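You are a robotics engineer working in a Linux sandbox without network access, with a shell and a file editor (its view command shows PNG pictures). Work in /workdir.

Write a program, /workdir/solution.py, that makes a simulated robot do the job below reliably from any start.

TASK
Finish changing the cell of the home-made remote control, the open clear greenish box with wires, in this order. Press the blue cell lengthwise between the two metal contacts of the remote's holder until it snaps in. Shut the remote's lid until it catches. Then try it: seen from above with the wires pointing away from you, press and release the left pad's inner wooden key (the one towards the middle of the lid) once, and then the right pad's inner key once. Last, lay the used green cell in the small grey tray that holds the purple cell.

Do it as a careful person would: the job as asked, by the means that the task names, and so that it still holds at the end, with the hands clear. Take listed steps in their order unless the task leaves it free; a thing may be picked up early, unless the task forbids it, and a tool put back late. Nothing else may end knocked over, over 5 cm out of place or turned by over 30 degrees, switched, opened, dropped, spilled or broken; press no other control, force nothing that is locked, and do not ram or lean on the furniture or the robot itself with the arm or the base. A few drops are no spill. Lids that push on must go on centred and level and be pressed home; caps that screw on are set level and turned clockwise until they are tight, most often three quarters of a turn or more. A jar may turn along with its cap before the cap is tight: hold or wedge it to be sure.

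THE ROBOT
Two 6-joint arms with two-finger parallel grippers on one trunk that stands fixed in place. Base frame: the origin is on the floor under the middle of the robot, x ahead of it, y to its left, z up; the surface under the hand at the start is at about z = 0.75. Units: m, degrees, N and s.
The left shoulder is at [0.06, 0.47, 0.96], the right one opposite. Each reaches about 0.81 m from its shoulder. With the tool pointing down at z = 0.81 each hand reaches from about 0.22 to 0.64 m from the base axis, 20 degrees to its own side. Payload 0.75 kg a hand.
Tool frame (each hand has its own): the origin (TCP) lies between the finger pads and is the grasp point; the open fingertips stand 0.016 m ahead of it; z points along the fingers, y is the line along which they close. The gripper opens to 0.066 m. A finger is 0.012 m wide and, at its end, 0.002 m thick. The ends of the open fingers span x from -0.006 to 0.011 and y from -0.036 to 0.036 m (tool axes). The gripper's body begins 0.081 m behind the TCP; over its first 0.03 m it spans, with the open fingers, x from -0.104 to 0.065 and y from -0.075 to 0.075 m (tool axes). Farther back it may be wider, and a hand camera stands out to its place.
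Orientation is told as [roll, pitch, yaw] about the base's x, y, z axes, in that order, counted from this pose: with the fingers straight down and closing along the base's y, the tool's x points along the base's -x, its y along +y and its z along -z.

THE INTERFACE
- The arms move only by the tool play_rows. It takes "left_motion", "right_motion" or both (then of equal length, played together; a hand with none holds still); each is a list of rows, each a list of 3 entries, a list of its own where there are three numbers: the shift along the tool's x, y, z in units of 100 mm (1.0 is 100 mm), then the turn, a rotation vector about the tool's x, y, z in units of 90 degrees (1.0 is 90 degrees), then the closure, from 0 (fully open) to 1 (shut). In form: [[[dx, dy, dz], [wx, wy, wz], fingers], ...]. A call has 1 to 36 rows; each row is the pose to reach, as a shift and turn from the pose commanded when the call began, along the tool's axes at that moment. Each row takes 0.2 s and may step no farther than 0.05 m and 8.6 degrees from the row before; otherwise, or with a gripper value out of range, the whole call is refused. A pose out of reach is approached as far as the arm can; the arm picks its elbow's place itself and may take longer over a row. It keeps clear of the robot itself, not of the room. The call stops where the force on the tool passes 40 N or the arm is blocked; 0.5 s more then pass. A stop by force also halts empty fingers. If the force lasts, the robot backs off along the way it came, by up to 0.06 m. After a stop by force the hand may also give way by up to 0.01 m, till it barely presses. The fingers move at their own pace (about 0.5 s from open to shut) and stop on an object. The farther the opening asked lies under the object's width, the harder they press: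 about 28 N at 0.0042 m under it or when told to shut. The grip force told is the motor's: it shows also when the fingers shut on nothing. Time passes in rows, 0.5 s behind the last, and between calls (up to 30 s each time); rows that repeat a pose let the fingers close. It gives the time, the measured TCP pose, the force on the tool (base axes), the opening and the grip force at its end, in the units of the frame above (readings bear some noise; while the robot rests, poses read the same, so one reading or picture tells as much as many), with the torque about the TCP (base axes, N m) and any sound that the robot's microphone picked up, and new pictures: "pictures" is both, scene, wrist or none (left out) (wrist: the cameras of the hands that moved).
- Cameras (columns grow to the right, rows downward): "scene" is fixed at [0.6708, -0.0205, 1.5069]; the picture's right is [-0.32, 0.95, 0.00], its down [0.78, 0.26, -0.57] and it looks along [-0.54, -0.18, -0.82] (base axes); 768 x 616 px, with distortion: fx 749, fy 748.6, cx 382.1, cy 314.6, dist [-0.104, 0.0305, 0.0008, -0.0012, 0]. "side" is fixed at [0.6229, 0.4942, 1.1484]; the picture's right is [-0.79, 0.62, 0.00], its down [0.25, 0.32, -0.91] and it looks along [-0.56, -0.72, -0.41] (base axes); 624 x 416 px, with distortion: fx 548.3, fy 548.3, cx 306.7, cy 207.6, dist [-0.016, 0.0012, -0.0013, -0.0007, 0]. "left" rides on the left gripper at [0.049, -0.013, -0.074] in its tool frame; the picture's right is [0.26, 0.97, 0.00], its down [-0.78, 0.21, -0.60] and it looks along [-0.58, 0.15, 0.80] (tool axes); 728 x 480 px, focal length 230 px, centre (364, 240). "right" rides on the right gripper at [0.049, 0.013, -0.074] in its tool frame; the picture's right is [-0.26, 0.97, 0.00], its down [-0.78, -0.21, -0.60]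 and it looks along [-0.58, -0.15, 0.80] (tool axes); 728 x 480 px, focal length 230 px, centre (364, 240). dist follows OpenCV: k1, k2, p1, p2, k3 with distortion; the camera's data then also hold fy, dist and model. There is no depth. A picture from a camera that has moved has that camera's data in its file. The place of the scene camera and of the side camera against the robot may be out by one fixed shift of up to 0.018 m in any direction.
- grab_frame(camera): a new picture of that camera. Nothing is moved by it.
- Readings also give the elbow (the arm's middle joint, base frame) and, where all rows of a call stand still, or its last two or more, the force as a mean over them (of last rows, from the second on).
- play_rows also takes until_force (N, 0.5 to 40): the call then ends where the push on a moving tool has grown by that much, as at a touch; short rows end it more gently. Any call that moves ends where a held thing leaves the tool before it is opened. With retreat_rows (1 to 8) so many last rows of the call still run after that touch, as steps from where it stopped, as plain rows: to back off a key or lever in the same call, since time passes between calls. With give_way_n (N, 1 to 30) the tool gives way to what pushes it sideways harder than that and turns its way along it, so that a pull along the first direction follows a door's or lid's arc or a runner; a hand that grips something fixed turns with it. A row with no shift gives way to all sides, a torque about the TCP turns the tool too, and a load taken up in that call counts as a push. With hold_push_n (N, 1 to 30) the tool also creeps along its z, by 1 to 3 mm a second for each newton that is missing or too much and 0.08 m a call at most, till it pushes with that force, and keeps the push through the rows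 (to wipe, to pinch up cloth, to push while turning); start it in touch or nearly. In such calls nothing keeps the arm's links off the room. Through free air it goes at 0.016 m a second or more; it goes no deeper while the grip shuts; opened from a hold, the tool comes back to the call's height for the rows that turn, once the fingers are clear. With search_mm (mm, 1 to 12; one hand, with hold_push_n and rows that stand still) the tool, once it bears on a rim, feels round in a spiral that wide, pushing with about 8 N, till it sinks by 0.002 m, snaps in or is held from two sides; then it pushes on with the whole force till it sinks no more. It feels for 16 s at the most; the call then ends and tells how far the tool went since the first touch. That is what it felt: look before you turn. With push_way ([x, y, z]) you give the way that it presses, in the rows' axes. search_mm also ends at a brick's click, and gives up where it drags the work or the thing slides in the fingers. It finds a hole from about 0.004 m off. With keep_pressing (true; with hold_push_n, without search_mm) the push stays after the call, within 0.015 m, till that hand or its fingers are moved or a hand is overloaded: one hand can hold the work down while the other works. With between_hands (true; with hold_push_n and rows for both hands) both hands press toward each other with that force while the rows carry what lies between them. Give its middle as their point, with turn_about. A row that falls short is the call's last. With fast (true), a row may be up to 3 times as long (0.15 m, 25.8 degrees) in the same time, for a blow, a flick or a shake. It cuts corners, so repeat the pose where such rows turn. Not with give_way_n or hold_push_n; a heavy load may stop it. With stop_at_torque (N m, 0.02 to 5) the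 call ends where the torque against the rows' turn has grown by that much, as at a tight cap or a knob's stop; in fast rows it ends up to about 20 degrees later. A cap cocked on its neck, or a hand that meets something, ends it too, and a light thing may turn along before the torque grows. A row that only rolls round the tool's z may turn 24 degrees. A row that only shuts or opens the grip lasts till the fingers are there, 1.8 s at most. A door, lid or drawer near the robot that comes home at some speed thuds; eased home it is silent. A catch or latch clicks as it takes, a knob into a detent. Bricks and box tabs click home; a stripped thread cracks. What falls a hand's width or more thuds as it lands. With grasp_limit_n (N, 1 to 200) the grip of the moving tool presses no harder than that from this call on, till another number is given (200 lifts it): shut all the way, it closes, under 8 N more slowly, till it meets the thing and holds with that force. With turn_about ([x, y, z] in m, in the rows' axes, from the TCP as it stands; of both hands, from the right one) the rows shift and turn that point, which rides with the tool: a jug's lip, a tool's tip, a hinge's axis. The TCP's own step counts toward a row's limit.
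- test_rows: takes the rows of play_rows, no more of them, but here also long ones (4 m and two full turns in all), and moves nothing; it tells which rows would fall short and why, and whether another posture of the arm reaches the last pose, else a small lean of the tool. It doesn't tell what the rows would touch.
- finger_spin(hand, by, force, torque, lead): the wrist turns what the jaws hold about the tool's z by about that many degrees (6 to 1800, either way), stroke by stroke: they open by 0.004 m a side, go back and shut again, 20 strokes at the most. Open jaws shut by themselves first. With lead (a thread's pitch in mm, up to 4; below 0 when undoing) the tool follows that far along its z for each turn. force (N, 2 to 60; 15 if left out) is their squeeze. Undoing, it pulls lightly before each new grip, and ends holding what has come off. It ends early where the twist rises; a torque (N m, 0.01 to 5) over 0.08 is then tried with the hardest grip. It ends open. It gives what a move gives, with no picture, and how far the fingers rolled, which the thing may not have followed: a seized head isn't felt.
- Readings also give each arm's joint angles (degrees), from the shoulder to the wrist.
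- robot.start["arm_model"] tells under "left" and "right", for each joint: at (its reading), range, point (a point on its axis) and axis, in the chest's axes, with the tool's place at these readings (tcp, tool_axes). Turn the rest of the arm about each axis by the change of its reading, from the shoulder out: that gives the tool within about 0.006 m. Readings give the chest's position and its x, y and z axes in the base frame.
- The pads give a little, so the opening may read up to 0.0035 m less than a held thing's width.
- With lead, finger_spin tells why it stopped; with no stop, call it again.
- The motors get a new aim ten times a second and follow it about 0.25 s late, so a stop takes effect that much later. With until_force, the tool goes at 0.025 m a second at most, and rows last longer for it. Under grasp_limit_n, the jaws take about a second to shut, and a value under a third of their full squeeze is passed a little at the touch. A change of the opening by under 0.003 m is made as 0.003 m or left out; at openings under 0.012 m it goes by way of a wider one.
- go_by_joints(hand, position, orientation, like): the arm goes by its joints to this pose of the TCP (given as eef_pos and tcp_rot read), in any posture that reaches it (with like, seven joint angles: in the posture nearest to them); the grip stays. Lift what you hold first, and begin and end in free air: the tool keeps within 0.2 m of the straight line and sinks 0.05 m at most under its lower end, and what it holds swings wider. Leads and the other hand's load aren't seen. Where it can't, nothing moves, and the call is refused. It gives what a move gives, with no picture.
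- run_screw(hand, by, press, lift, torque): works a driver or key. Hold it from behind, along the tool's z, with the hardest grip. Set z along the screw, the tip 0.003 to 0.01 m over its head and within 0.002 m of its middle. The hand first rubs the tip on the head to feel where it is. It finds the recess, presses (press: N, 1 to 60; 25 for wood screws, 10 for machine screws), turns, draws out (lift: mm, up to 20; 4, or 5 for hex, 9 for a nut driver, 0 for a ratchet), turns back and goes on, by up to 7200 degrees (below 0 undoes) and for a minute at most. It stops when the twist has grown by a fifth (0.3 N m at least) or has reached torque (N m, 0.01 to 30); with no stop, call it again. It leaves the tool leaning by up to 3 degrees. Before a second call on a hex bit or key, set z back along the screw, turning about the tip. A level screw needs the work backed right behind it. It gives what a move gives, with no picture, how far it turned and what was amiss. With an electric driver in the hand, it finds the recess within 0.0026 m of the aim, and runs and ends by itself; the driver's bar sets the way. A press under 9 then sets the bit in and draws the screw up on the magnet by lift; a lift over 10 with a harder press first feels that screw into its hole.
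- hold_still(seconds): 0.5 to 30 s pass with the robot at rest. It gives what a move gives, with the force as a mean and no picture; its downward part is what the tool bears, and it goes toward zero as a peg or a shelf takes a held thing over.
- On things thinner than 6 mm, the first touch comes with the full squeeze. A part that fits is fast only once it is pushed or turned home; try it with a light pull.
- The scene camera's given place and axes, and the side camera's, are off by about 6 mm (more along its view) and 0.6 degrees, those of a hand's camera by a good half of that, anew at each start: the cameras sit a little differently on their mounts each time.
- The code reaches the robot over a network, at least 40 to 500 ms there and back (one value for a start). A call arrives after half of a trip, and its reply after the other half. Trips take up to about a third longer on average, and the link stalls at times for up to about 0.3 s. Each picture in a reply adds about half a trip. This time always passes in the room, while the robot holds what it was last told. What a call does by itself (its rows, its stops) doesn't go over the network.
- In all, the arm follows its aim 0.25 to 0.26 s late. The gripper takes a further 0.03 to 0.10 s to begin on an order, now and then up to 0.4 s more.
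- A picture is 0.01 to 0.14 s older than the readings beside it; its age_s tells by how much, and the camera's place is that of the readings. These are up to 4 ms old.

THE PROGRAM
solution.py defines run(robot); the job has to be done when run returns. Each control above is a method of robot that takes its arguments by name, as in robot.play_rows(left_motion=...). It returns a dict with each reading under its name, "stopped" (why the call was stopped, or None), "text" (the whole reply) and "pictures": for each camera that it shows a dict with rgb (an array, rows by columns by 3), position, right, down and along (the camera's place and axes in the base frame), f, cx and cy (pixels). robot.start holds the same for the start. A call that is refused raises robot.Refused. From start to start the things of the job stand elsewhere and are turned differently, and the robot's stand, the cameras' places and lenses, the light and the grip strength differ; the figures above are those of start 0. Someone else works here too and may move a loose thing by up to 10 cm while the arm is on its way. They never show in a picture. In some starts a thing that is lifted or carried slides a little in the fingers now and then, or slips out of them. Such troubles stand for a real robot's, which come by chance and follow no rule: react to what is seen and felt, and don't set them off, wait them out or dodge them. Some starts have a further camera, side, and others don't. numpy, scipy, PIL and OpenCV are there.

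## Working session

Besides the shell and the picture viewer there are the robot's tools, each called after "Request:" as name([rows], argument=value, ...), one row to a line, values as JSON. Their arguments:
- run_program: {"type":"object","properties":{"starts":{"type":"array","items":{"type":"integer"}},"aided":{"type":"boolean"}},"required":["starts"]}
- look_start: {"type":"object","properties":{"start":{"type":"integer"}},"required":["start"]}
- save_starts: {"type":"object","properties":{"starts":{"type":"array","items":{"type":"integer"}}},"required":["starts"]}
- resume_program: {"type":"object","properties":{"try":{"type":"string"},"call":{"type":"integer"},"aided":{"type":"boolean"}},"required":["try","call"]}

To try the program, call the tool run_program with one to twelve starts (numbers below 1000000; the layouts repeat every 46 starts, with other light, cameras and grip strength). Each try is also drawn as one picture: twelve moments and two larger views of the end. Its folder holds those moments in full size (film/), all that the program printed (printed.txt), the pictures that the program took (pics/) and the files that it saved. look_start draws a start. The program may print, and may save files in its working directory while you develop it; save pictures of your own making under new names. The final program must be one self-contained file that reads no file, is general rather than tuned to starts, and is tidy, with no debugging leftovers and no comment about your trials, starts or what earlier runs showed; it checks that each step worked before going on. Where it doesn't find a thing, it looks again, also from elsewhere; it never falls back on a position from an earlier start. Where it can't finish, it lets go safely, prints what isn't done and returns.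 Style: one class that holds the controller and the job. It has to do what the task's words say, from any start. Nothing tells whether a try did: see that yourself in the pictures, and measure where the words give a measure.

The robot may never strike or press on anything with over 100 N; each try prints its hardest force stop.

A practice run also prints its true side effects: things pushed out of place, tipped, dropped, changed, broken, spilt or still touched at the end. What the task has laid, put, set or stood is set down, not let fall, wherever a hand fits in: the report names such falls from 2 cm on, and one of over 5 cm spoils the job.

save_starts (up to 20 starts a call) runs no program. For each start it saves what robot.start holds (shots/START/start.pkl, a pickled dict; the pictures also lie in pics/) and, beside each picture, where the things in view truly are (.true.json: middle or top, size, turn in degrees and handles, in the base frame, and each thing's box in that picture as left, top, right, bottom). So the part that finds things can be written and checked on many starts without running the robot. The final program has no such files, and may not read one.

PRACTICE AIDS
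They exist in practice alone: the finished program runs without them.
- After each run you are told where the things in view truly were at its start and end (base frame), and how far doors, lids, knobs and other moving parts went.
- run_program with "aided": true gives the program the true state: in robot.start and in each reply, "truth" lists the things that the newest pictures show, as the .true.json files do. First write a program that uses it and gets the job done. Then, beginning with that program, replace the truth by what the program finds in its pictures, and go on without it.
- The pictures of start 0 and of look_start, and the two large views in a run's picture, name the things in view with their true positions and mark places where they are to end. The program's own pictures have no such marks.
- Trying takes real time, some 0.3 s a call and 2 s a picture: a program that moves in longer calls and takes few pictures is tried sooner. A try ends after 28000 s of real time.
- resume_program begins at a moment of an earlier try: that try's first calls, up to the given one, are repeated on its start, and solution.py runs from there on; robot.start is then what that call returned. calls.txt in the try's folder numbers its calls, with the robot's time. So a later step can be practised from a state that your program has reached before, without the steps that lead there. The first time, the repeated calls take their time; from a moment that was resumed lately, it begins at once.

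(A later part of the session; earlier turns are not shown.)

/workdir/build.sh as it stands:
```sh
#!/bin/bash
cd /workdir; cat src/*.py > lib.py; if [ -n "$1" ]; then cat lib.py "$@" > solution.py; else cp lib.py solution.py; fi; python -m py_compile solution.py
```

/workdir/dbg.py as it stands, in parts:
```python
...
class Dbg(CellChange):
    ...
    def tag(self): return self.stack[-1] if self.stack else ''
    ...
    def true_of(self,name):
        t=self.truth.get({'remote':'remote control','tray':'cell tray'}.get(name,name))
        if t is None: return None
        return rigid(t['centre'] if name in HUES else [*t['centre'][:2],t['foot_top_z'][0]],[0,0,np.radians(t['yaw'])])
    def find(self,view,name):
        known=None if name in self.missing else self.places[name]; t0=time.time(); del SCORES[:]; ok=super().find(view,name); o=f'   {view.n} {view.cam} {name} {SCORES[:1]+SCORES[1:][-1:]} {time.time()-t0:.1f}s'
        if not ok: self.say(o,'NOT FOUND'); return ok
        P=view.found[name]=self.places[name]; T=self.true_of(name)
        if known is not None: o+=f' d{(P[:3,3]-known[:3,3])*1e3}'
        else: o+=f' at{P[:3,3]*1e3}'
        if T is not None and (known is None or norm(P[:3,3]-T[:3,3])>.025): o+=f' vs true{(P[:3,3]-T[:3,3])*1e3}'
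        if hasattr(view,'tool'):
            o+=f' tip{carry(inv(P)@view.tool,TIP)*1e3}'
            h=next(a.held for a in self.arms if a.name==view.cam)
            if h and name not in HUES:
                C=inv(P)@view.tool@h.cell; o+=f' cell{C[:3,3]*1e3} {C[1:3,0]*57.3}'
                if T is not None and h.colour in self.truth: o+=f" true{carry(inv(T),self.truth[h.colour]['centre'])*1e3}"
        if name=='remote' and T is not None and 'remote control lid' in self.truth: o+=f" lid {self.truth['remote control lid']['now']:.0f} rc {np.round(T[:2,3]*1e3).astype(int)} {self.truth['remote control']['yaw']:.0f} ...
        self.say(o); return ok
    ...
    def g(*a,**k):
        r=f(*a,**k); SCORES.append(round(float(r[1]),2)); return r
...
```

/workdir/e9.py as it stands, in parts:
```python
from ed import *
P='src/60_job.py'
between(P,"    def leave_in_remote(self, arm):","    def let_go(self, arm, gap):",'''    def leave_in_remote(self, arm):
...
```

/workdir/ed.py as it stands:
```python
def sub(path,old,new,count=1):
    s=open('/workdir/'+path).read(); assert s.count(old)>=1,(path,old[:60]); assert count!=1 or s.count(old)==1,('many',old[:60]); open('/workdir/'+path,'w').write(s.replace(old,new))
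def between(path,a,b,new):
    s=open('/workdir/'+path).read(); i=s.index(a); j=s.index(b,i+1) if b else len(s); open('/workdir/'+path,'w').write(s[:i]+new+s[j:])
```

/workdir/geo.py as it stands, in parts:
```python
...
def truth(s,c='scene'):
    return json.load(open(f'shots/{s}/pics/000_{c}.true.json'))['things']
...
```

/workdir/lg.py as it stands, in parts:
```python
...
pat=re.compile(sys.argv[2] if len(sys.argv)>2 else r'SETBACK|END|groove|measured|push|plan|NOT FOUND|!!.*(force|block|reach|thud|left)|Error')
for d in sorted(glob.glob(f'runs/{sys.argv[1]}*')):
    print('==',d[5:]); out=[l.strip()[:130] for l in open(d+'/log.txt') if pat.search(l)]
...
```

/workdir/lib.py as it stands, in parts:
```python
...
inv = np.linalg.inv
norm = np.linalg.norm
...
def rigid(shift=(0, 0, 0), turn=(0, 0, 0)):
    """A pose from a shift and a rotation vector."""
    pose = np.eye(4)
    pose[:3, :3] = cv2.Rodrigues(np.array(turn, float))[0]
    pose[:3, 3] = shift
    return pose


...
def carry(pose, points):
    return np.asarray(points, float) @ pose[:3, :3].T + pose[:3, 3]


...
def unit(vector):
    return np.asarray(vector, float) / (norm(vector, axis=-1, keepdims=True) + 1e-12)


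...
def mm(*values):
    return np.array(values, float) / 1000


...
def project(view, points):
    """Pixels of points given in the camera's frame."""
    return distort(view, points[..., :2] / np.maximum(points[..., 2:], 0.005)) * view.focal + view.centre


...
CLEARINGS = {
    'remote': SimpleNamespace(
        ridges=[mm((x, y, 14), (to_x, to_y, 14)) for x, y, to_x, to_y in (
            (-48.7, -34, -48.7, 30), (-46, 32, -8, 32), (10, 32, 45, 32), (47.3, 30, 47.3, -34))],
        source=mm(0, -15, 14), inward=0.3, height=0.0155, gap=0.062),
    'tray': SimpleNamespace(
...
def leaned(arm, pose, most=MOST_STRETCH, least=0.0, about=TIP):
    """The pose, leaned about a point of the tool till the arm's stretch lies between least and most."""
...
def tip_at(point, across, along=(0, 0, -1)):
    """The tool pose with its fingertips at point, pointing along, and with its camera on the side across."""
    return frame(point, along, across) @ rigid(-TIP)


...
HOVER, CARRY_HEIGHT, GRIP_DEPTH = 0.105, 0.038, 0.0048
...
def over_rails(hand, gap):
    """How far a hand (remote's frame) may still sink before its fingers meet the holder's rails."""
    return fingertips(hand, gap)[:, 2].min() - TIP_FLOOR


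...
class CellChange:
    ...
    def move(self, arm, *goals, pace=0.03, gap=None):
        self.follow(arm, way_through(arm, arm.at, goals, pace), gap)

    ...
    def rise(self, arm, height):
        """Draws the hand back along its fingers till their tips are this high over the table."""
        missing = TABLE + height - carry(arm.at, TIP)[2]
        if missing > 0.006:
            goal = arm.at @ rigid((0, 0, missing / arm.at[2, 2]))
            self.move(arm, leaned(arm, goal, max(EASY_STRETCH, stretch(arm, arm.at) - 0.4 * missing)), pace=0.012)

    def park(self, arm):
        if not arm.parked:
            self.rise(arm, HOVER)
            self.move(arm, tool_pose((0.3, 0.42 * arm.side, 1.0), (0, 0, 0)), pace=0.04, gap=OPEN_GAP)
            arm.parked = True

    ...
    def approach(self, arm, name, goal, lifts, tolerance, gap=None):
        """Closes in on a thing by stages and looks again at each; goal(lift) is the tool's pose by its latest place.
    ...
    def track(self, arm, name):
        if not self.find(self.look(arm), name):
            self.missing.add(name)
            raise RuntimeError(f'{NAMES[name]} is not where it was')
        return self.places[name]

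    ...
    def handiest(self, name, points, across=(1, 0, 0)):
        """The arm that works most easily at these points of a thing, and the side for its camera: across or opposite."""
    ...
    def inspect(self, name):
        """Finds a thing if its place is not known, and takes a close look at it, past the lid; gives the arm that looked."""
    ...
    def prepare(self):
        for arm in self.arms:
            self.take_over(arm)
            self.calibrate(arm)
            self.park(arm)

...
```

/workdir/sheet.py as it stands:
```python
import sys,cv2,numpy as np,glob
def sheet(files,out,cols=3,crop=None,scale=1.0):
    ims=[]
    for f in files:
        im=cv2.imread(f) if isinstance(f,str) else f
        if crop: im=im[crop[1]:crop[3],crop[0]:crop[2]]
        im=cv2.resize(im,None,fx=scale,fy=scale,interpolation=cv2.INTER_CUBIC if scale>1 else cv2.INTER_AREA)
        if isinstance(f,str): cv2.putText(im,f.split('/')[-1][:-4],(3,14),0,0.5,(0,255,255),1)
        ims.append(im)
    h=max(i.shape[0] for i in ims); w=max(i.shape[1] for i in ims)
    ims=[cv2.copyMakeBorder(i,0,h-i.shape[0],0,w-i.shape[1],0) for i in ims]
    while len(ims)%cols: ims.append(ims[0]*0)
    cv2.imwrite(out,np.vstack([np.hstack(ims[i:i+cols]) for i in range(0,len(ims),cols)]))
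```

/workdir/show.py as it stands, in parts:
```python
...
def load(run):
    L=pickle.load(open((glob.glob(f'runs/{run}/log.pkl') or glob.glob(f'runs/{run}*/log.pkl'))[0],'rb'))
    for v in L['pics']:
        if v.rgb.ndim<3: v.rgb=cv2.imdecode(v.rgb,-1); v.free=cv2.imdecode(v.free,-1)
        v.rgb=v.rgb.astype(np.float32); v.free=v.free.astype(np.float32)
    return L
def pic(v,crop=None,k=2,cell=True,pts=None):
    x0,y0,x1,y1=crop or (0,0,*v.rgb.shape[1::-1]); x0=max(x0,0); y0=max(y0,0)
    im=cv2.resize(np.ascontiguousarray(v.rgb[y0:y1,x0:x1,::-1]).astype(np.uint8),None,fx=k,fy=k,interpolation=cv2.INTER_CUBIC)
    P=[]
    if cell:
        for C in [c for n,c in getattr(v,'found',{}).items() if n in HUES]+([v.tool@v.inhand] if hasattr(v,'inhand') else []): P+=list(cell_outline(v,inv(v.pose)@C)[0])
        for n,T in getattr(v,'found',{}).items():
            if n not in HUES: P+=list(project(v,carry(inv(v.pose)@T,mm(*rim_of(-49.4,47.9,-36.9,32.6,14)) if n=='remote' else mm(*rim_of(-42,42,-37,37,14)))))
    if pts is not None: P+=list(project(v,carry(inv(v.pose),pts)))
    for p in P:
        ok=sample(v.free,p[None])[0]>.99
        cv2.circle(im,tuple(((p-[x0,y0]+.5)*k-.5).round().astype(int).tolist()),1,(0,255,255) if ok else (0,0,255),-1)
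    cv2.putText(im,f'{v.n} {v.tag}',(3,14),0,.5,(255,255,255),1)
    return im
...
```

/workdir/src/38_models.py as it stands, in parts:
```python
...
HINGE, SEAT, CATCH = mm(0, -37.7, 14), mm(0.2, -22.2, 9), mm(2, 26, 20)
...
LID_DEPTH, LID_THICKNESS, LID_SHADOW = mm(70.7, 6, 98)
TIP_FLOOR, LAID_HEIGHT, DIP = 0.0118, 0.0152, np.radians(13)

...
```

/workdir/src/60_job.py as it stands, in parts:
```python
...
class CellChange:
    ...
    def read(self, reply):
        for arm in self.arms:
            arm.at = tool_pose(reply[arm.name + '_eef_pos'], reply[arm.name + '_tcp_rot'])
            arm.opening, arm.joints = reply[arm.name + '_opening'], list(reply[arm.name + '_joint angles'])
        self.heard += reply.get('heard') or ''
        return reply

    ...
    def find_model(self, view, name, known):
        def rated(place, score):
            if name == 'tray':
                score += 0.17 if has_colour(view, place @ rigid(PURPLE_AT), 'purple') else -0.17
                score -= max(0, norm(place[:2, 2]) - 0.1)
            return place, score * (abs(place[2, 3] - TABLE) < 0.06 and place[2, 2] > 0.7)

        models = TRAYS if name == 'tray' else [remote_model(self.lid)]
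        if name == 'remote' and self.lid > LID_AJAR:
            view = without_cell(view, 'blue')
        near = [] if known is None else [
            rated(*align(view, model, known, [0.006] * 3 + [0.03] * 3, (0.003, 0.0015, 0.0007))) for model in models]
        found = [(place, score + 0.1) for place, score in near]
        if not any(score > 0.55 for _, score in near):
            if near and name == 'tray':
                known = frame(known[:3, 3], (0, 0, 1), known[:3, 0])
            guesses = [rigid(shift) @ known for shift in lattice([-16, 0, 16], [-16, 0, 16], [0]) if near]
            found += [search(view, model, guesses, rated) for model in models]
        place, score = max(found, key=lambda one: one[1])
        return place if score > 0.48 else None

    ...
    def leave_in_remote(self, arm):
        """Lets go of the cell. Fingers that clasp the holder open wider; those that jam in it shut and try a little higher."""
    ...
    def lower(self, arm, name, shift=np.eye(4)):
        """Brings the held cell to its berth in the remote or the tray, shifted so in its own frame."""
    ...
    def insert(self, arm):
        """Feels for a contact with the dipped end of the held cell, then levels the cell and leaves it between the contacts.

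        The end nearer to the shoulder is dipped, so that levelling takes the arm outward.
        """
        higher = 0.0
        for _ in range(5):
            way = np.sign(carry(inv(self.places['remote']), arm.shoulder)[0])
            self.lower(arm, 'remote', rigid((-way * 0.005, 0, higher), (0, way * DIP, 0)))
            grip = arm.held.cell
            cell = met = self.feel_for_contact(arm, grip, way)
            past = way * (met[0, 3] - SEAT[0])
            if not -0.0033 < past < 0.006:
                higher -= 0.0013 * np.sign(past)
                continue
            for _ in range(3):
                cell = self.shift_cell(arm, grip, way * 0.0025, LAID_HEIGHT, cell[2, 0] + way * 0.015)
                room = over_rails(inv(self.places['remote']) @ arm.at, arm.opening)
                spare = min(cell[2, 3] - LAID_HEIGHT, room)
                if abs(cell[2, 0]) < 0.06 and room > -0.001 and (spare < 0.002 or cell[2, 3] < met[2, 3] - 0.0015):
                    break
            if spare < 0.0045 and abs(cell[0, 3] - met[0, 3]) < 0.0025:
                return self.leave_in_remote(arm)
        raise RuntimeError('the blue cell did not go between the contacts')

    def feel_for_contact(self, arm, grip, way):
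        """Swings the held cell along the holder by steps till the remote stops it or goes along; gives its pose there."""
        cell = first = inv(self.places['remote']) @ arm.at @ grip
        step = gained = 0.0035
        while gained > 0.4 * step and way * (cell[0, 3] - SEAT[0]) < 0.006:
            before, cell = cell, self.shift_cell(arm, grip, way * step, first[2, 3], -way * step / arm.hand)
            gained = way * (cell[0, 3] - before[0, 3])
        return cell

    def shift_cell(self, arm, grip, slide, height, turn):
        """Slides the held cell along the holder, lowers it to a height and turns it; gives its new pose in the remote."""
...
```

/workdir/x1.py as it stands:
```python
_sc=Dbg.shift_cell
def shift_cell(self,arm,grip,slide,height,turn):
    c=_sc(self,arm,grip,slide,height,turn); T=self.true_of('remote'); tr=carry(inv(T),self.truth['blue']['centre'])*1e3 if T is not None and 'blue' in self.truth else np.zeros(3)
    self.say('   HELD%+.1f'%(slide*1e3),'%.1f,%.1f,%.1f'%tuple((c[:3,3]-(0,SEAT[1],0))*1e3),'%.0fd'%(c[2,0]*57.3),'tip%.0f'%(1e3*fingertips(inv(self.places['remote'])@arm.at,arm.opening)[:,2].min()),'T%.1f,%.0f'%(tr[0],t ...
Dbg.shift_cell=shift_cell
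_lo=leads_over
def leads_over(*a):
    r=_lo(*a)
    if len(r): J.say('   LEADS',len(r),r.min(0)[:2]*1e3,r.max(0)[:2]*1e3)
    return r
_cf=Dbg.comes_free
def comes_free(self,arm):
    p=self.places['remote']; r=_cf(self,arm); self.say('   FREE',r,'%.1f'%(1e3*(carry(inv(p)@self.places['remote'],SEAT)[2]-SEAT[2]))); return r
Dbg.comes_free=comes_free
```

View /workdir/v/a.png

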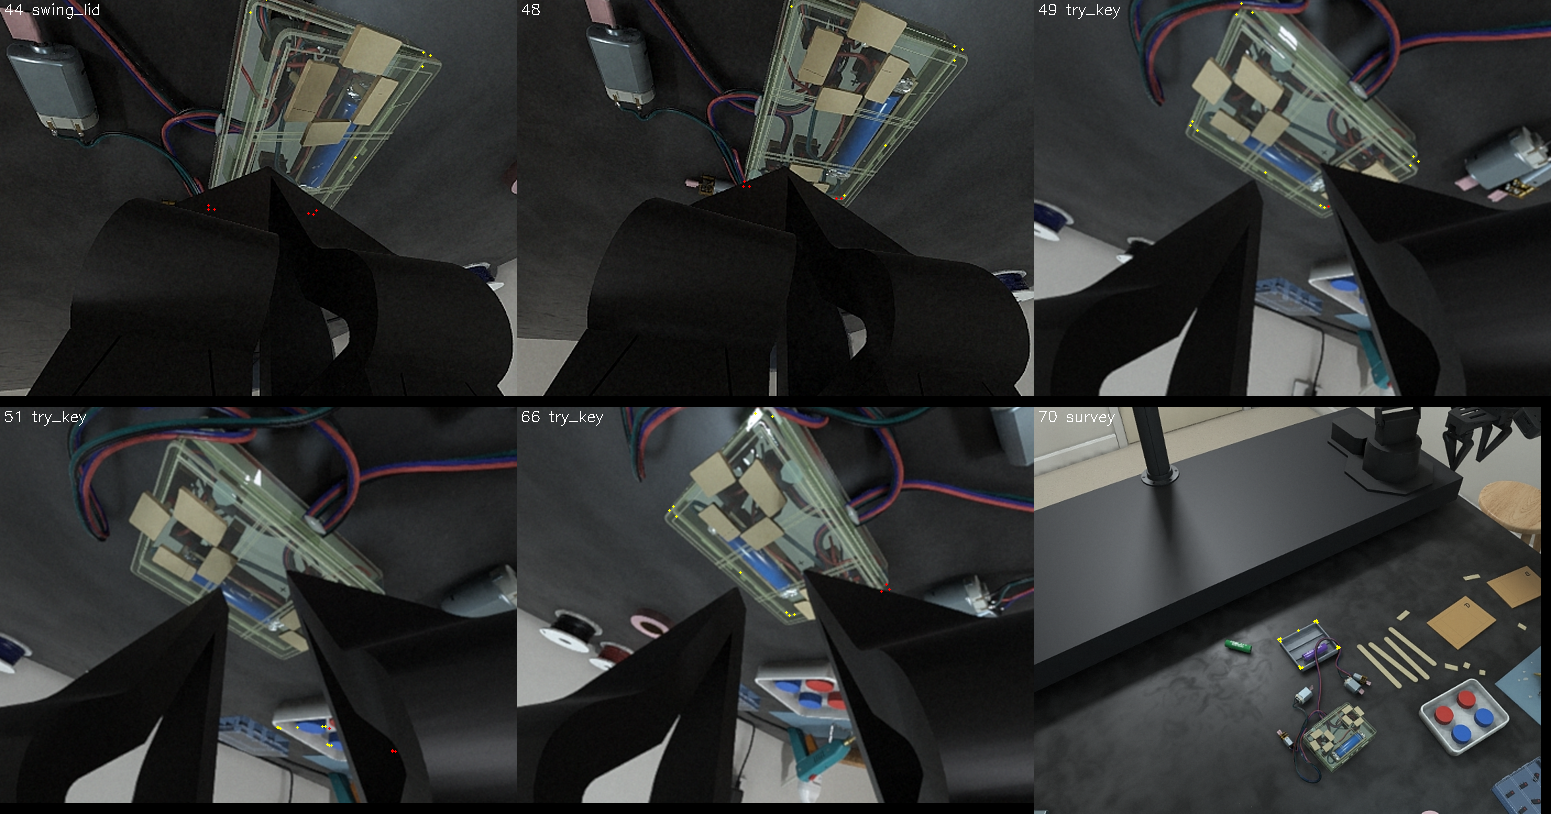

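```bash
cd /workdir; python - <<'EOF'
from show import *
L=load('048_start55'); P=L['pics']
print([(v.n,v.tag[:6],v.truth['remote control lid']['now'],v.truth['remote control']['yaw']) for v in P[43:] if v.n<50 or v.n>64])
def crop(v,pt,k=4,r=(70,55)):
    Pl=v.found.get('remote',v.known.get('remote')); c=project(v,carry(inv(v.pose)@Pl,[pt]))[0]; x,y=int(c[0]),int(c[1])
    im=cv2.copyMakeBorder(v.rgb,300,300,300,300,0)[y+300-r[1]:y+300+r[1],x+300-r[0]:x+300+r[0]]
    im=cv2.resize(np.clip(im[...,::-1]*1.3,0,255).astype(np.uint8),None,fx=k,fy=k,interpolation=cv2.INTER_CUBIC); cv2.putText(im,f'{v.n} {v.tag}',(3,14),0,.5,(255,255,255),1); return im
ns=[v.n for v in P if v.tag=='inspect' and 'remote' in v.found and v.n<43]; print(ns)
sheet([crop(P[n],mm(-45,25,14),3,(80,60)) for n in (ns[0],ns[1],ns[-1],50,67,69)],'v/a.png',3)
EOF
```

```text
[(43, 'swing_', 41.9, 96.0), (44, 'swing_', 15.8, 96.0), (45, 'press_', 13.7, 96.0), (46, 'press_', 13.7, 96.0), (47, 'press_', 13.7, 96.0), (48, '', 2.6, 96.0), (49, 'try_ke', 2.6, 96.0), (65, 'inspec', 2.6, 96.0), (66, 'try_ke', 2.6, 96.0), (67, 'try_ke', 2.6, 96.0), (68, 'try_ke', 2.8, 96.0), (69, 'try_ke', 2.8, 96.0), (70, 'survey', -0.0, 96.0), (71, 'inspec', -0.0, 96.0), (72, 'pull_l', -0.0, 96.0), (73, 'pull_l', -0.0, 96.0), (74, 'pull_l', -0.0, 96.0), (75, 'pull_l', -0.0, 96.0), (76, 'pull_l', -0.0, 96.0), (77, 'inspec', -0.0, 85.0), (78, 'survey', -0.0, 85.0), (79, 'inspec', -0.0, 85.0), (80, 'pick', -0.0, 85.0), (81, 'pick', -0.0, 85.0), (82, 'pick', -0.0, 85.0), (83, 'pick', -0.0, 85.0), (84, 'pick', -0.0, 85.0), (85, 'lower', -0.0, 85.0), (86, 'lower', -0.0, 85.0), (87, 'lower', -0.0, 85.0), (88, 'lower', -0.0, 85.0), (89, '', -0.0, 85.0)]
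[5, 11, 37]
```

View /workdir/v/a.png

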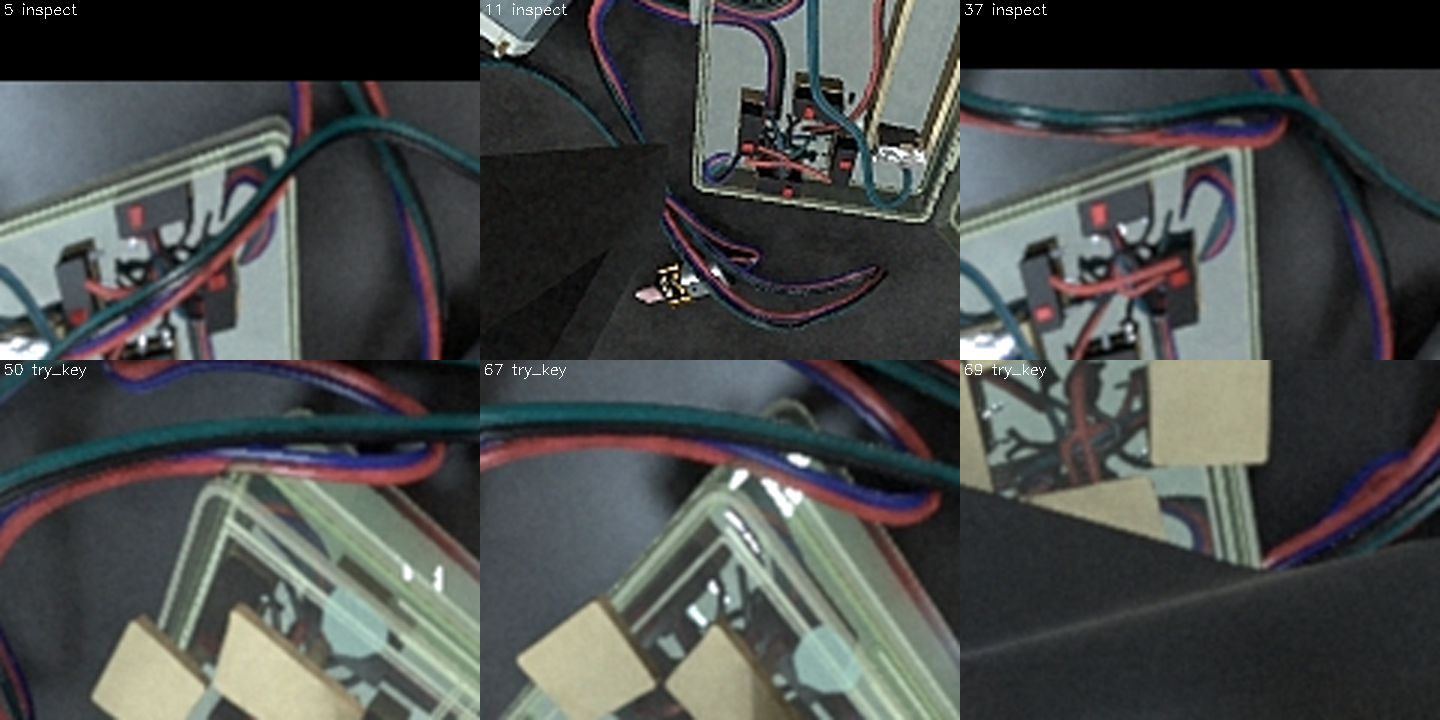

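```bash
cd /workdir
python3 - <<'EOF'
from ed import *
sub('src/60_job.py','''        place, score = max(found, key=lambda one: one[1])
''','''        place, score = max(found, key=lambda one: one[1] * (not near or norm(one[0][:3, 3] - known[:3, 3]) < 0.14))
''')
EOF
cat > ins.py <<'EOF'
import sys,glob,re
rows=[]
for r in sys.argv[1:]:
  for d in sorted(glob.glob(f'runs/{r}*')):
    try: L=open(d+'/log.txt').read().split('\n')
    except: continue
    held=[]; lean=''; plan=''
    for i,l in enumerate(L):
        if 'plan ' in l: plan=' '.join(l.split()[6:]).replace('side ','s').replace('off ','o').replace('pitch ','p').replace('roll ','r').replace('.0','')
        if ' move ' in l and not held[-1:]==['done']: lean=l.split()[-1]; st=l.split()[-3]
        if 'HELD' in l: held.append((l.split(),lean,st))
        if 'leave_in_remote' in l and held:
            out='?'
            for m in L[i:]:
                if 'measured' in m:
                    v=[float(x) for x in re.findall(r'-?\d+\.?\d*',m)]; out='%s z%.0f t%.0f'%('BAD' if abs(v[-1])>8.6 else 'ok',v[3],v[-1]); break
                if 'snap' in m: out='snap'; break
            h,ln,st=held[-1]; met=[x for x in held if '3.5' in x[0][0]][-1][0]
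            rows.append((float(h[1].split(',')[2]),f'{d[5:8]}_{d[14:]} n{len(held)} met {met[0][4]}{met[1]} {met[3]} {met[4]} rel {h[1]} {h[2]} {h[3]} {h[4]} L{ln} {plan} {out}')); held=[]
for z,r in sorted(rows):
    if z>17.4 or 'BAD' in r: print(r)
print(len(rows),'all;',sum(z<=17.4 for z,_ in rows),'low')
EOF
python ins.py 023 024 025 028 045 048
```

```text
025_37 n6 met +0.7,1.5,21.1 tip13 T2.1,22 rel -1.0,-0.3,14.5 -1d tip7 T0.5,16 L9 s1 o0 p0 r5 BAD z1 t40
024_23 n5 met +1.9,2.7,20.5 tip14 T1.5,21 rel 1.2,0.8,17.6 -1d tip11 T0.7,19 L3 s-1 o0 p0 r0 ok z14 t3
025_23 n4 met +1.9,-0.1,21.0 tip15 T1.5,22 rel 1.0,-1.4,17.6 -1d tip12 T1.3,19 L4 s-1 o0 p0 r0 ok z14 t3
025_28 n8 met +1.5,-3.4,19.0 tip10 T0.6,20 rel 0.1,-3.2,17.6 -1d tip9 T0.0,19 L9 s-1 o0 p0 r0 ok z14 t3
023_16 n6 met +1.2,4.3,21.4 tip16 T1.4,20 rel 0.2,1.0,17.7 -1d tip12 T0.9,17 L25 s-1 o-2 p-23 r0 ok z14 t1
045_22 n3 met -0.5,0.6,20.4 tip13 T-1.4,28 rel 1.5,0.8,17.7 1d tip11 T-1.5,26 L23 s-1 o1 p8 r-5 ok z14 t4
025_34 n3 met --1.2,0.4,20.3 tip13 T-1.2,21 rel -0.2,1.4,18.0 1d tip11 T-1.6,19 L8 s1 o0 p4 r0 ok z15 t-1
024_20 n4 met +1.2,0.6,19.7 tip12 T2.0,20 rel 0.5,2.9,18.4 -1d tip11 T0.7,19 L13 s-1 o-1 p-8 r10 ok z15 t3
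023_15 n6 met --1.7,-3.0,19.7 tip12 T-1.2,19 rel -0.4,-3.3,18.5 -0d tip11 T-0.7,18 L21 s1 o2 p20 r0 ok z14 t-0
023_8 n5 met --1.4,2.2,22.7 tip16 T-2.0,24 rel -0.2,2.8,18.5 2d tip12 T-0.8,20 L7 s1 o0 p0 r0 ok z14 t-2
048_53 n5 met +0.5,2.7,19.1 tip11 T0.9,18 rel -0.3,2.9,18.5 -1d tip11 T0.2,18 L19 s-1 o-1 p-16 r0 ok z14 t2
024_9 n6 met --2.0,0.8,23.2 tip14 T-2.2,24 rel -0.4,0.8,18.7 0d tip10 T-0.7,19 L17 s1 o1 p8 r0 ok z14 t-4
048_55 n4 met --1.4,1.2,21.3 tip14 T-1.2,21 rel -0.2,0.7,18.9 0d tip12 T-1.2,19 L22 s1 o1 p16 r0 ok z14 t-1
045_4 n4 met --1.0,-1.4,21.2 tip13 T-1.4,21 rel -0.3,-0.7,19.0 1d tip12 T-1.3,19 L5 s1 o0 p0 r0 ok z14 t-1
023_4 n5 met --1.2,-1.4,21.8 tip13 T-1.9,22 rel -0.5,0.3,19.1 1d tip12 T-1.7,19 L5 s1 o0 p0 r0 ok z14 t-1
023_14 n6 met +2.3,-0.2,21.0 tip13 T1.3,23 rel 1.8,-0.4,19.2 -1d tip12 T1.1,21 L3 s-1 o0 p0 r0 BAD z14 t10
024_32 n4 met +0.4,-0.5,20.8 tip12 T1.1,22 rel -0.2,0.2,19.2 -1d tip12 T1.5,20 L8 s1 o-0 p-4 r0 ok z14 t-1
025_32 n3 met +0.5,-1.4,19.4 tip11 T0.8,20 rel 0.3,1.0,19.3 -1d tip12 T1.8,19 L9 s1 o-0 p-4 r0 ok z14 t-3
048_51 n4 met +1.0,0.7,21.8 tip15 T1.8,23 rel 0.3,0.2,19.5 -1d tip13 T1.1,20 L6 s1 o0 p0 r0 ok z14 t-3
045_31 n5 met --1.4,-1.6,22.1 tip14 T-1.7,25 rel -0.0,0.9,19.7 1d tip12 T-0.8,22 L7 s-1 o0 p0 r0 ok z14 t3
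025_9 n6 met --1.1,0.4,21.7 tip12 T-1.9,21 rel 0.1,1.9,19.9 -0d tip11 T-0.7,19 L19 s1 o1 p12 r0 ok z14 t-3
048_50 n4 met --1.2,-3.2,24.0 tip14 T-2.6,24 rel -0.2,-1.9,20.0 1d tip11 T-1.4,20 L6 s1 o0 p0 r0 ok z14 t-2
023_6 n5 met --4.0,0.4,21.9 tip13 T-2.1,21 rel -3.2,1.6,20.7 1d tip12 T0.1,20 L27 s-1 o1 p16 r-15 ok z14 t-7
025_22 n5 met --1.1,-0.4,21.2 tip12 T-1.4,27 rel -0.5,-0.3,20.7 1d tip12 T-2.2,26 L30 s-1 o1 p8 r-5 ok z14 t3
048_52 n3 met -3.2,0.7,16.8 tip9 T3.0,16 rel 3.8,1.7,20.8 1d tip13 T3.4,21 L23 s1 o1 p16 r0 BAD z15 t13
048_52 n4 met -3.4,2.4,18.5 tip11 T4.1,18 rel 3.8,2.6,21.0 1d tip14 T4.1,20 L28 s1 o2 p20 r0 BAD z15 t13
045_16 n7 met +4.0,5.4,23.3 tip16 T5.2,22 rel 2.9,3.4,21.1 -1d tip14 T3.6,20 L23 s-1 o-2 p-23 r0 BAD z13 t14
024_26 n6 met +2.2,2.8,21.6 tip13 T1.5,22 rel 1.1,2.5,21.3 -1d tip14 T0.5,22 L11 s1 o9 p-12 r5 ok z14 t-1
048_49 n4 met --4.1,0.4,22.2 tip10 T-1.5,22 rel -5.5,1.3,22.9 1d tip11 T-2.8,23 L13 s-1 o1 p12 r0 BAD z15 t-13
52 all; 24 low
```

```bash
cd /workdir; awk '/insert left/{f=1} f' runs/048_start52/log.txt | grep -vE "held|recover|groove" | sed -E 's/ +/ /g; s/ lid 12[0-9] rc/ rc/; s/ [0-9.]+s d/ d/' | head -75 | cut -c1-165
```

```text
insert left t=118/103
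 lower left remote t=118/103
 move left 120.0 6 err [-3. 1.1 -3.6] str 0.833 lean 25
 28 left remote [0.78] d[ 7.2 2. -0.5] tip[-2.5 2.9 37.8] cell[-5.1 4. 40.4] [-0.6 7.8] true[-4.2 2.7 39. ] rc [567 44] -4
 29 left remote [0.78] d[-0.6 0.2 -0.4] tip[ 7.1 -16.5 29.2] cell[ 4.3 -15.2 31.4] [-0.1 12.7] true[ 5.2 -16.7 30. ] rc [567 44] -4
 30 left remote [0.77] d[ 0.2 0.1 -0. ] tip[ 7.9 -19.9 22.7] cell[ 5.1 -18.6 24.9] [ 0. 13.] true[ 5.4 -19.7 24. ] rc [567 44] -4
 31 left remote [0.76] d[0.2 0.1 0.1] tip[ 9.4 -21.5 18.1] cell[ 6.6 -20.3 20.3] [ 0.2 13.4] true[ 6.5 -21.6 19. ] rc [567 44] -4
 32 left remote [0.76] d[-0. 0.1 0. ] tip[ 9.3 -21.9 18.1] cell[ 6.5 -20.7 20.3] [ 0.2 13.3] true[ 6.5 -21.6 19. ] rc [567 44] -4
 move left 129.8 3 err [ 0.7 -0.3 -1.2] str 0.905 lean 37
 33 left remote [0.76] d[-0.9 -0.1 -0.2] tip[ 8.1 -21.2 16.5] cell[ 5.3 -20. 18.8] [ 0.1 12.7] true[ 5.5 -20.7 18. ] rc [566 44] -4
 HELD-3.5 5.3,2.2,18.7 13d tip11 T5.5,18
 lower left remote t=130/126
 move left 131.7 3 err [ 0. 0.1 -6.4] str 0.875 lean 38
 34 left remote [0.77] d[-1.7 4.3 0.4] tip[ 5.5 2.7 37.8] cell[ 2.8 3.7 40.3] [1.8 8.5] true[ 2.8 2.3 39. ] rc [564 49] -6
 35 left remote [0.78] d[-0.7 0.4 -0.3] tip[ 7.5 -17.8 31.3] cell[ 4.7 -16.7 33.6] [ 0. 12.4] true[ 5.9 -17.5 33. ] rc [564 49] -6
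 36 left remote [0.77] d[ 0.1 0.1 -0.2] tip[ 7.6 -20.1 24.3] cell[ 4.8 -18.9 26.5] [ 0.3 12.5] true[ 5.1 -19.6 26. ] rc [564 49] -6
 move left 137.3 1 err [ 1.3 -1.9 1.9] str 0.897 lean 38
 37 left remote [0.76] d[-0.3 0. 0. ] tip[ 10. -23.7 22. ] cell[ 7.2 -22.5 24.2] [ 0.1 13.2] true[ 7.5 -23.3 23. ] rc [564 49] -6
 38 left remote [0.77] d[0.2 0.1 0. ] tip[ 7.9 -21.6 18.4] cell[ 5.1 -20.5 20.6] [ 0.3 12.1] true[ 6.3 -21.5 20. ] rc [564 49] -6
 move left 140.3 3 err [ 0.5 -0. -1.7] str 0.899 lean 36
 39 left remote [0.77] d[-0.3 0.2 -0.2] tip[ 6.1 -20.9 16.3] cell[ 3.3 -19.7 18.7] [ 0.4 11.4] true[ 4.2 -20.7 18. ] rc [563 49] -6
 HELD-3.5 3.3,2.4,18.6 11d tip11 T4.2,18
 move left 142.0 3 err [ 2.1 -0.8 0.6] str 0.899 lean 35
 40 left remote [0.77] d[-1.4 0.5 0.1] tip[ 6.2 -20.9 16.2] cell[ 3.4 -19.7 18.6] [ 0.7 10.6] true[ 4.1 -19.7 18. ] rc [562 49] -6
 HELD-3.5 3.4,2.4,18.5 10d tip11 T4.1,18
 move left 143.7 3 err [0.3 0. 2.2] str 0.934 lean 28
 41 left remote [0.77] d[-1.8 0.2 0.6] tip[ 6.1 -20.6 18.2] cell[ 3.7 -19.7 20.9] [1.1 1. ] true[ 4.1 -19.7 20. ] rc [561 50] -6
 HELD-2.5 3.8,2.6,21.0 1d tip14 T4.1,20
 leave_in_remote left t=144/156
 move left 146.9 4 err [-0.2 0.1 -3.7] str 0.926 lean 28
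 42 left remote [0.78] d[-2.6 3.1 -5.5] tip[ 3.7 -19.3 23.8] rc [559 53] -7
 FREE True -0.5
 move left 148.6 3 err [-1.6 -1.5 -2.4] str 0.904 lean 27
 43 left remote [0.82] d[0.6 2.3 0.8] tip[-33.7 -9.9 42.2] rc [559 53] -7
 43 left blue [0.64, 0.86] d[-6.8 2.9 -6.6] tip[-29.7 11.1 32.6]
 cell_in [ -0.2 -22.1 14. ] [56.7 -2.2 7.9] true [ -0.4 -21.2 15. ] 80
 44 left remote [0.79] d[ 2.5 -1.3 0.2] tip[-32.4 39.6 48.2] rc [559 53] -7
 measured 0.97 [ -0.2 -21.7 15.2] [55.8 -0.5 13.2]
SETBACK 152.1 RuntimeError('the blue cell lies askew on the holder')
inspect remote t=154/169
 45 left remote [0.74] d[-8.6 -2.9 0.1] tip[-12.8 3. 102.7] rc [559 53] -7
uncover_cell t=162/176
 inspect blue t=162/176
 46 left blue [0.96] d[-5.4 -0.2 2.5] tip[ 6.1 18. 86.3]
find_plus_end left t=166/179
 47 left blue [0.96] d[-1.5 -0.9 -0.5] tip[-7.1 10.6 89. ]
pick blue t=169/183
 plan left total 5.4 here 4.5 side 1.0 off 2 pitch 23 roll 0
 inspect remote t=169/183
 48 left remote [0.74] d[-0.4 0.7 -0.2] tip[-20.2 -3.7 104.5] rc [559 53] -7
 49 left remote [0.75] d[ 1.5 -1.2 -0.4] tip[ 4.5 -4.4 56. ] rc [559 53] -7
 49 left blue [0.93] d[ 1.8 -3. 0.3] tip[ 8.2 17.7 38.8]
 cell_in [ -0.7 -21.6 16.5] [57. -2. 5.3] true [ -0.4 -21.2 15. ] 80
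 move left 175.5 2 err [-0.7 2.1 -6.3] str 0.945 lean 19
 50 left remote [0.76] d[ 3. -1.1 1. ] tip[ 7.7 43.7 48.7] rc [559 53] -7
 measured 0.91 [ -0.3 -22. 14.5] [55.6 -0.4 13.9]
 51 left remote [0.76] d[ 1.9 4. -0.3] tip[-21. -26. 108.8] rc [559 53] -7
 52 left remote [0.76] d[0.5 0.5 0.1] tip[ -9.5 -22. 60.6] rc [559 53] -7
 move left 189.4 4 err [ 1.1 -1.4 2.6] str 0.928 lean 36
 53 left remote [0.77] d[ 0.2 0.4 -0.3] tip[ -1. -22.1 34.6] rc [559 53] -7
 move left 191.1 3 err [-0. -2.6 2. ] str 0.929 lean 37
 54 left remote [0.76] d[ 2.1 -0.3 0.5] tip[ 1.3 -22.8 13.8] rc [560 52] -7
 move left 192.3 1 err [-0.9 -3. 1.1] str 0.932 lean 36
 55 left remote [0.75] d[ 0.9 -0.5 -0.3] tip[ 1.4 -22.9 13.7] rc [561 52] -7
inspect remote t=200/217
 move left 207.3 29 err [-1. 0.5 -3.1] str 0.947 lean 21
 56 left remote [0.74] d[-7.1 -6.7 -0.2] tip[-15.1 6.6 100.4] rc [561 49] -8
uncover_cell t=207/223
 inspect blue t=207/223
 57 left blue [0.93] d[ 1.7 0.5 -1. ] tip[-2.7 14.8 87.9]
find_plus_end left t=211/227
 58 left blue [0.91] d[ 0.1 -2.7 -2.5] tip[-11.8 9.8 88.6]
 move left 218.7 17 err [ 0.7 -2.1 4.6] str 0.948 lean 26
 59 left blue [1.0] d[ 2.1 -1. -2.6] tip[10.4 10.9 98.2]
pick blue t=219/234
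```

```bash
cd /workdir; python3 - <<'EOF'
from ed import *
p='src/60_job.py'
between(p,'''        higher = 0.0
        for _ in range(5):''','    def feel_for_contact','''        higher = 0.0005
        for leeway in mm(1.9, 2.3, 2.7, 3.1, 3.6, 4.5):
            way = np.sign(carry(inv(self.places['remote']), arm.shoulder)[0])
            self.lower(arm, 'remote', rigid((-way * 0.005, 0, higher), (0, way * DIP, 0)))
            grip = arm.held.cell
            cell = met = self.feel_for_contact(arm, grip, way)
            past = way * (met[0, 3] - SEAT[0]) - 0.0012
            if abs(past) > leeway:
                higher -= 0.0013 * np.sign(past)
                continue
            for _ in range(3):
                caught = cell[2, 3] - over_rails(inv(self.places['remote']) @ arm.at, arm.opening) < CATCH_HEIGHT
                slide = way * 0.0025 if caught else met[0, 3] - way * 0.0005 - cell[0, 3]
                cell = self.shift_cell(arm, grip, slide, LAID_HEIGHT, cell[2, 0] + way * 0.015)
                room = over_rails(inv(self.places['remote']) @ arm.at, arm.opening)
                spare, beyond = min(cell[2, 3] - LAID_HEIGHT, room), way * (cell[0, 3] - met[0, 3])
                laid = spare < 0.002 or cell[2, 3] < met[2, 3] - 0.0015
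                if abs(cell[2, 0]) < 0.06 and room > -0.001 and laid and -0.0025 < beyond < 0.0008:
                    break
            if spare < 0.0045 and -0.0027 < beyond < leeway / 2:
                return self.leave_in_remote(arm)
        raise RuntimeError('the blue cell did not go between the contacts')

''')
sub('src/38_models.py','TIP_FLOOR, LAID_HEIGHT, DIP = 0.0118, 0.0152, np.radians(13)','TIP_FLOOR, LAID_HEIGHT, CATCH_HEIGHT, DIP = 0.0118, 0.0152, 0.0205, np.radians(13)')
EOF
sed -i 's/CATCH_HEIGHT/GUIDED_HEIGHT/g; s/caught = cell/guided = cell/; s/if caught else/if guided else/' src/60_job.py src/38_models.py
./build.sh dbg.py x1.py
python - <<'EOF'
from show import *
ims=[]
for run in ('045_start31','045_start22'):
    P=load(run)['pics']; ns=[v.n for v in P if v.tag=='inspect' and 'remote' in v.found and v.lid>1]; print(ns)
    for n in ns[:4]:
        v=P[n]; Pl=v.found['remote']; g=np.stack(np.meshgrid(np.arange(-130,130,.7),np.arange(150,-80,-.7),[8]),-1)[:,:,0]/1000
        px=project(v,carry(inv(v.pose)@Pl,g.reshape(-1,3))).reshape(*g.shape[:2],2).astype(np.float32)
        im=cv2.remap(np.clip(v.rgb[...,::-1]*1.4,0,255).astype(np.uint8),px[...,0],px[...,1],cv2.INTER_LINEAR); cv2.putText(im,f'{run} {n}',(3,14),0,.5,(255,255,255),1); ims.append(im)
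sheet(ims,'v/a.png',4)
EOF
```

```text
[5, 10, 11, 16, 21, 22, 51, 57, 58, 63, 68, 69]
[5, 11, 16, 22, 47, 52, 57, 62]
```

View /workdir/v/a.png

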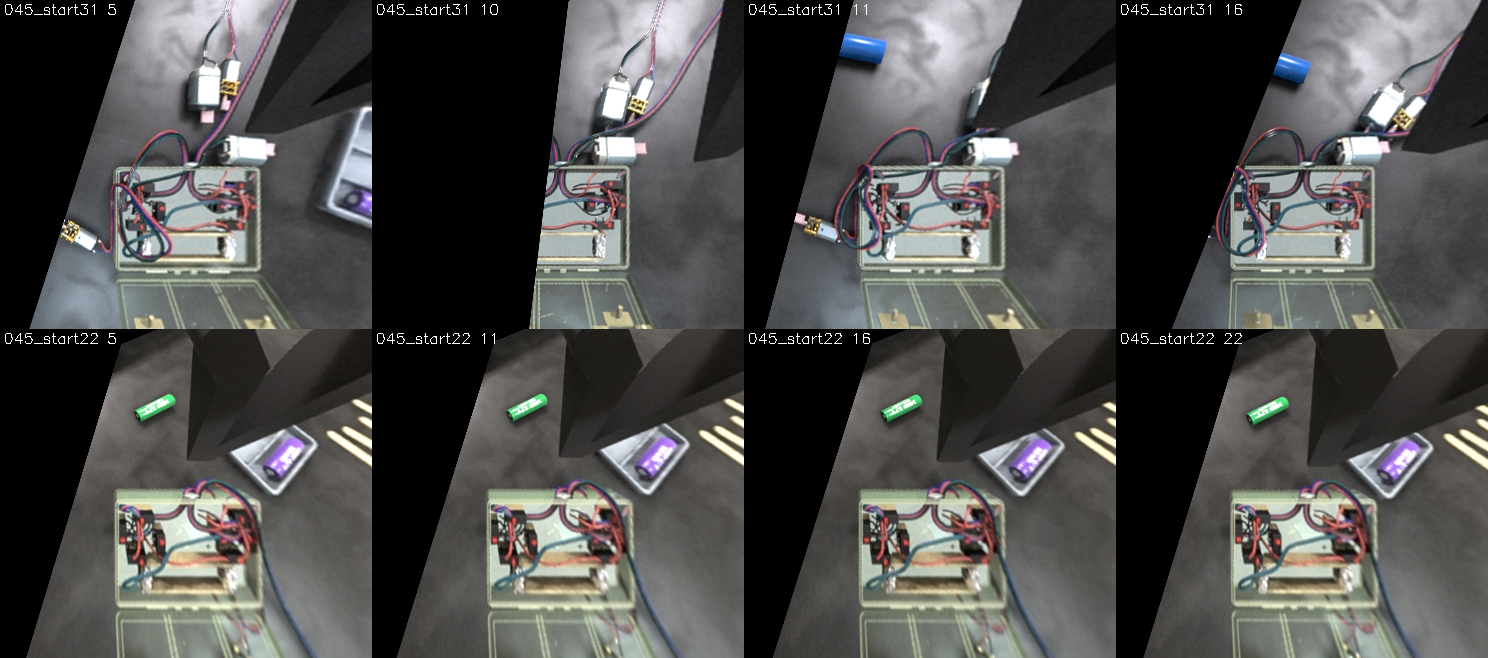

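```bash
cd /workdir; cat > x22.py <<'EOF'


def main(J):
    J.prepare()
    for k in range(4):
        arm=J.inspect('remote'); c=leads_over(arm.view,J.places['remote'],CLEARINGS['remote'].ridges)
        if len(c)<2 or k==3: break
        s=-np.sign(c[:,0].mean()); way=unit((J.places['remote'][:3,:3]@(s,-1,0))*(1,1,0)); point=SEAT+mm(14*s,0,-3)
        arm,side=J.handiest('remote',[point,point+mm(50*s,-50,0)])
        def goal(lift,step=0): return leaned(arm,rigid(step*way)@J.places['remote']@tip_at(point+(0,0,lift),side))
        J.approach(arm,'remote',goal,(0.06,0.03,0.012,0),mm(5,3,2),0)
        for _ in range(3):
            before=J.places['remote']; J.move(arm,goal(0,0.028),pace=0.005)
            J.places['remote']=rigid(0.02*way)@before; J.track(arm,'remote')
        J.move(arm,goal(0),pace=0.004); J.rise(arm,HOVER)
    for a in J.arms: J.park(a)
EOF
cat > top.py <<'EOF'
from show import *
ims=[]
for d in sorted(glob.glob(f'runs/{sys.argv[1]}*')):
    run=d[5:]; P=load(run)['pics']; ns=[v.n for v in P if v.tag=='inspect' and 'remote' in v.found and v.lid>1]; ns=(ns[:3]+ns[-1:]) if len(ns)>4 else ns
    for n in ns:
        v=P[n]; Pl=v.found['remote']; g=np.stack(np.meshgrid(np.arange(-120,120,.7),np.arange(130,-70,-.7),[8]),-1)[:,:,0]/1000
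        px=project(v,carry(inv(v.pose)@Pl,g.reshape(-1,3))).reshape(*g.shape[:2],2).astype(np.float32)
        im=cv2.remap(np.clip(v.rgb[...,::-1]*1.4,0,255).astype(np.uint8),px[...,0],px[...,1],cv2.INTER_LINEAR); cv2.putText(im,f'{run} {n}',(3,14),0,.5,(255,255,255),1); ims.append(im)
    ims+=[ims[0]*0]*(4-len(ns))
sheet(ims,'v/a.png',4)
EOF
./build.sh dbg.py x1.py x22.py
```

```text
(no output)
```

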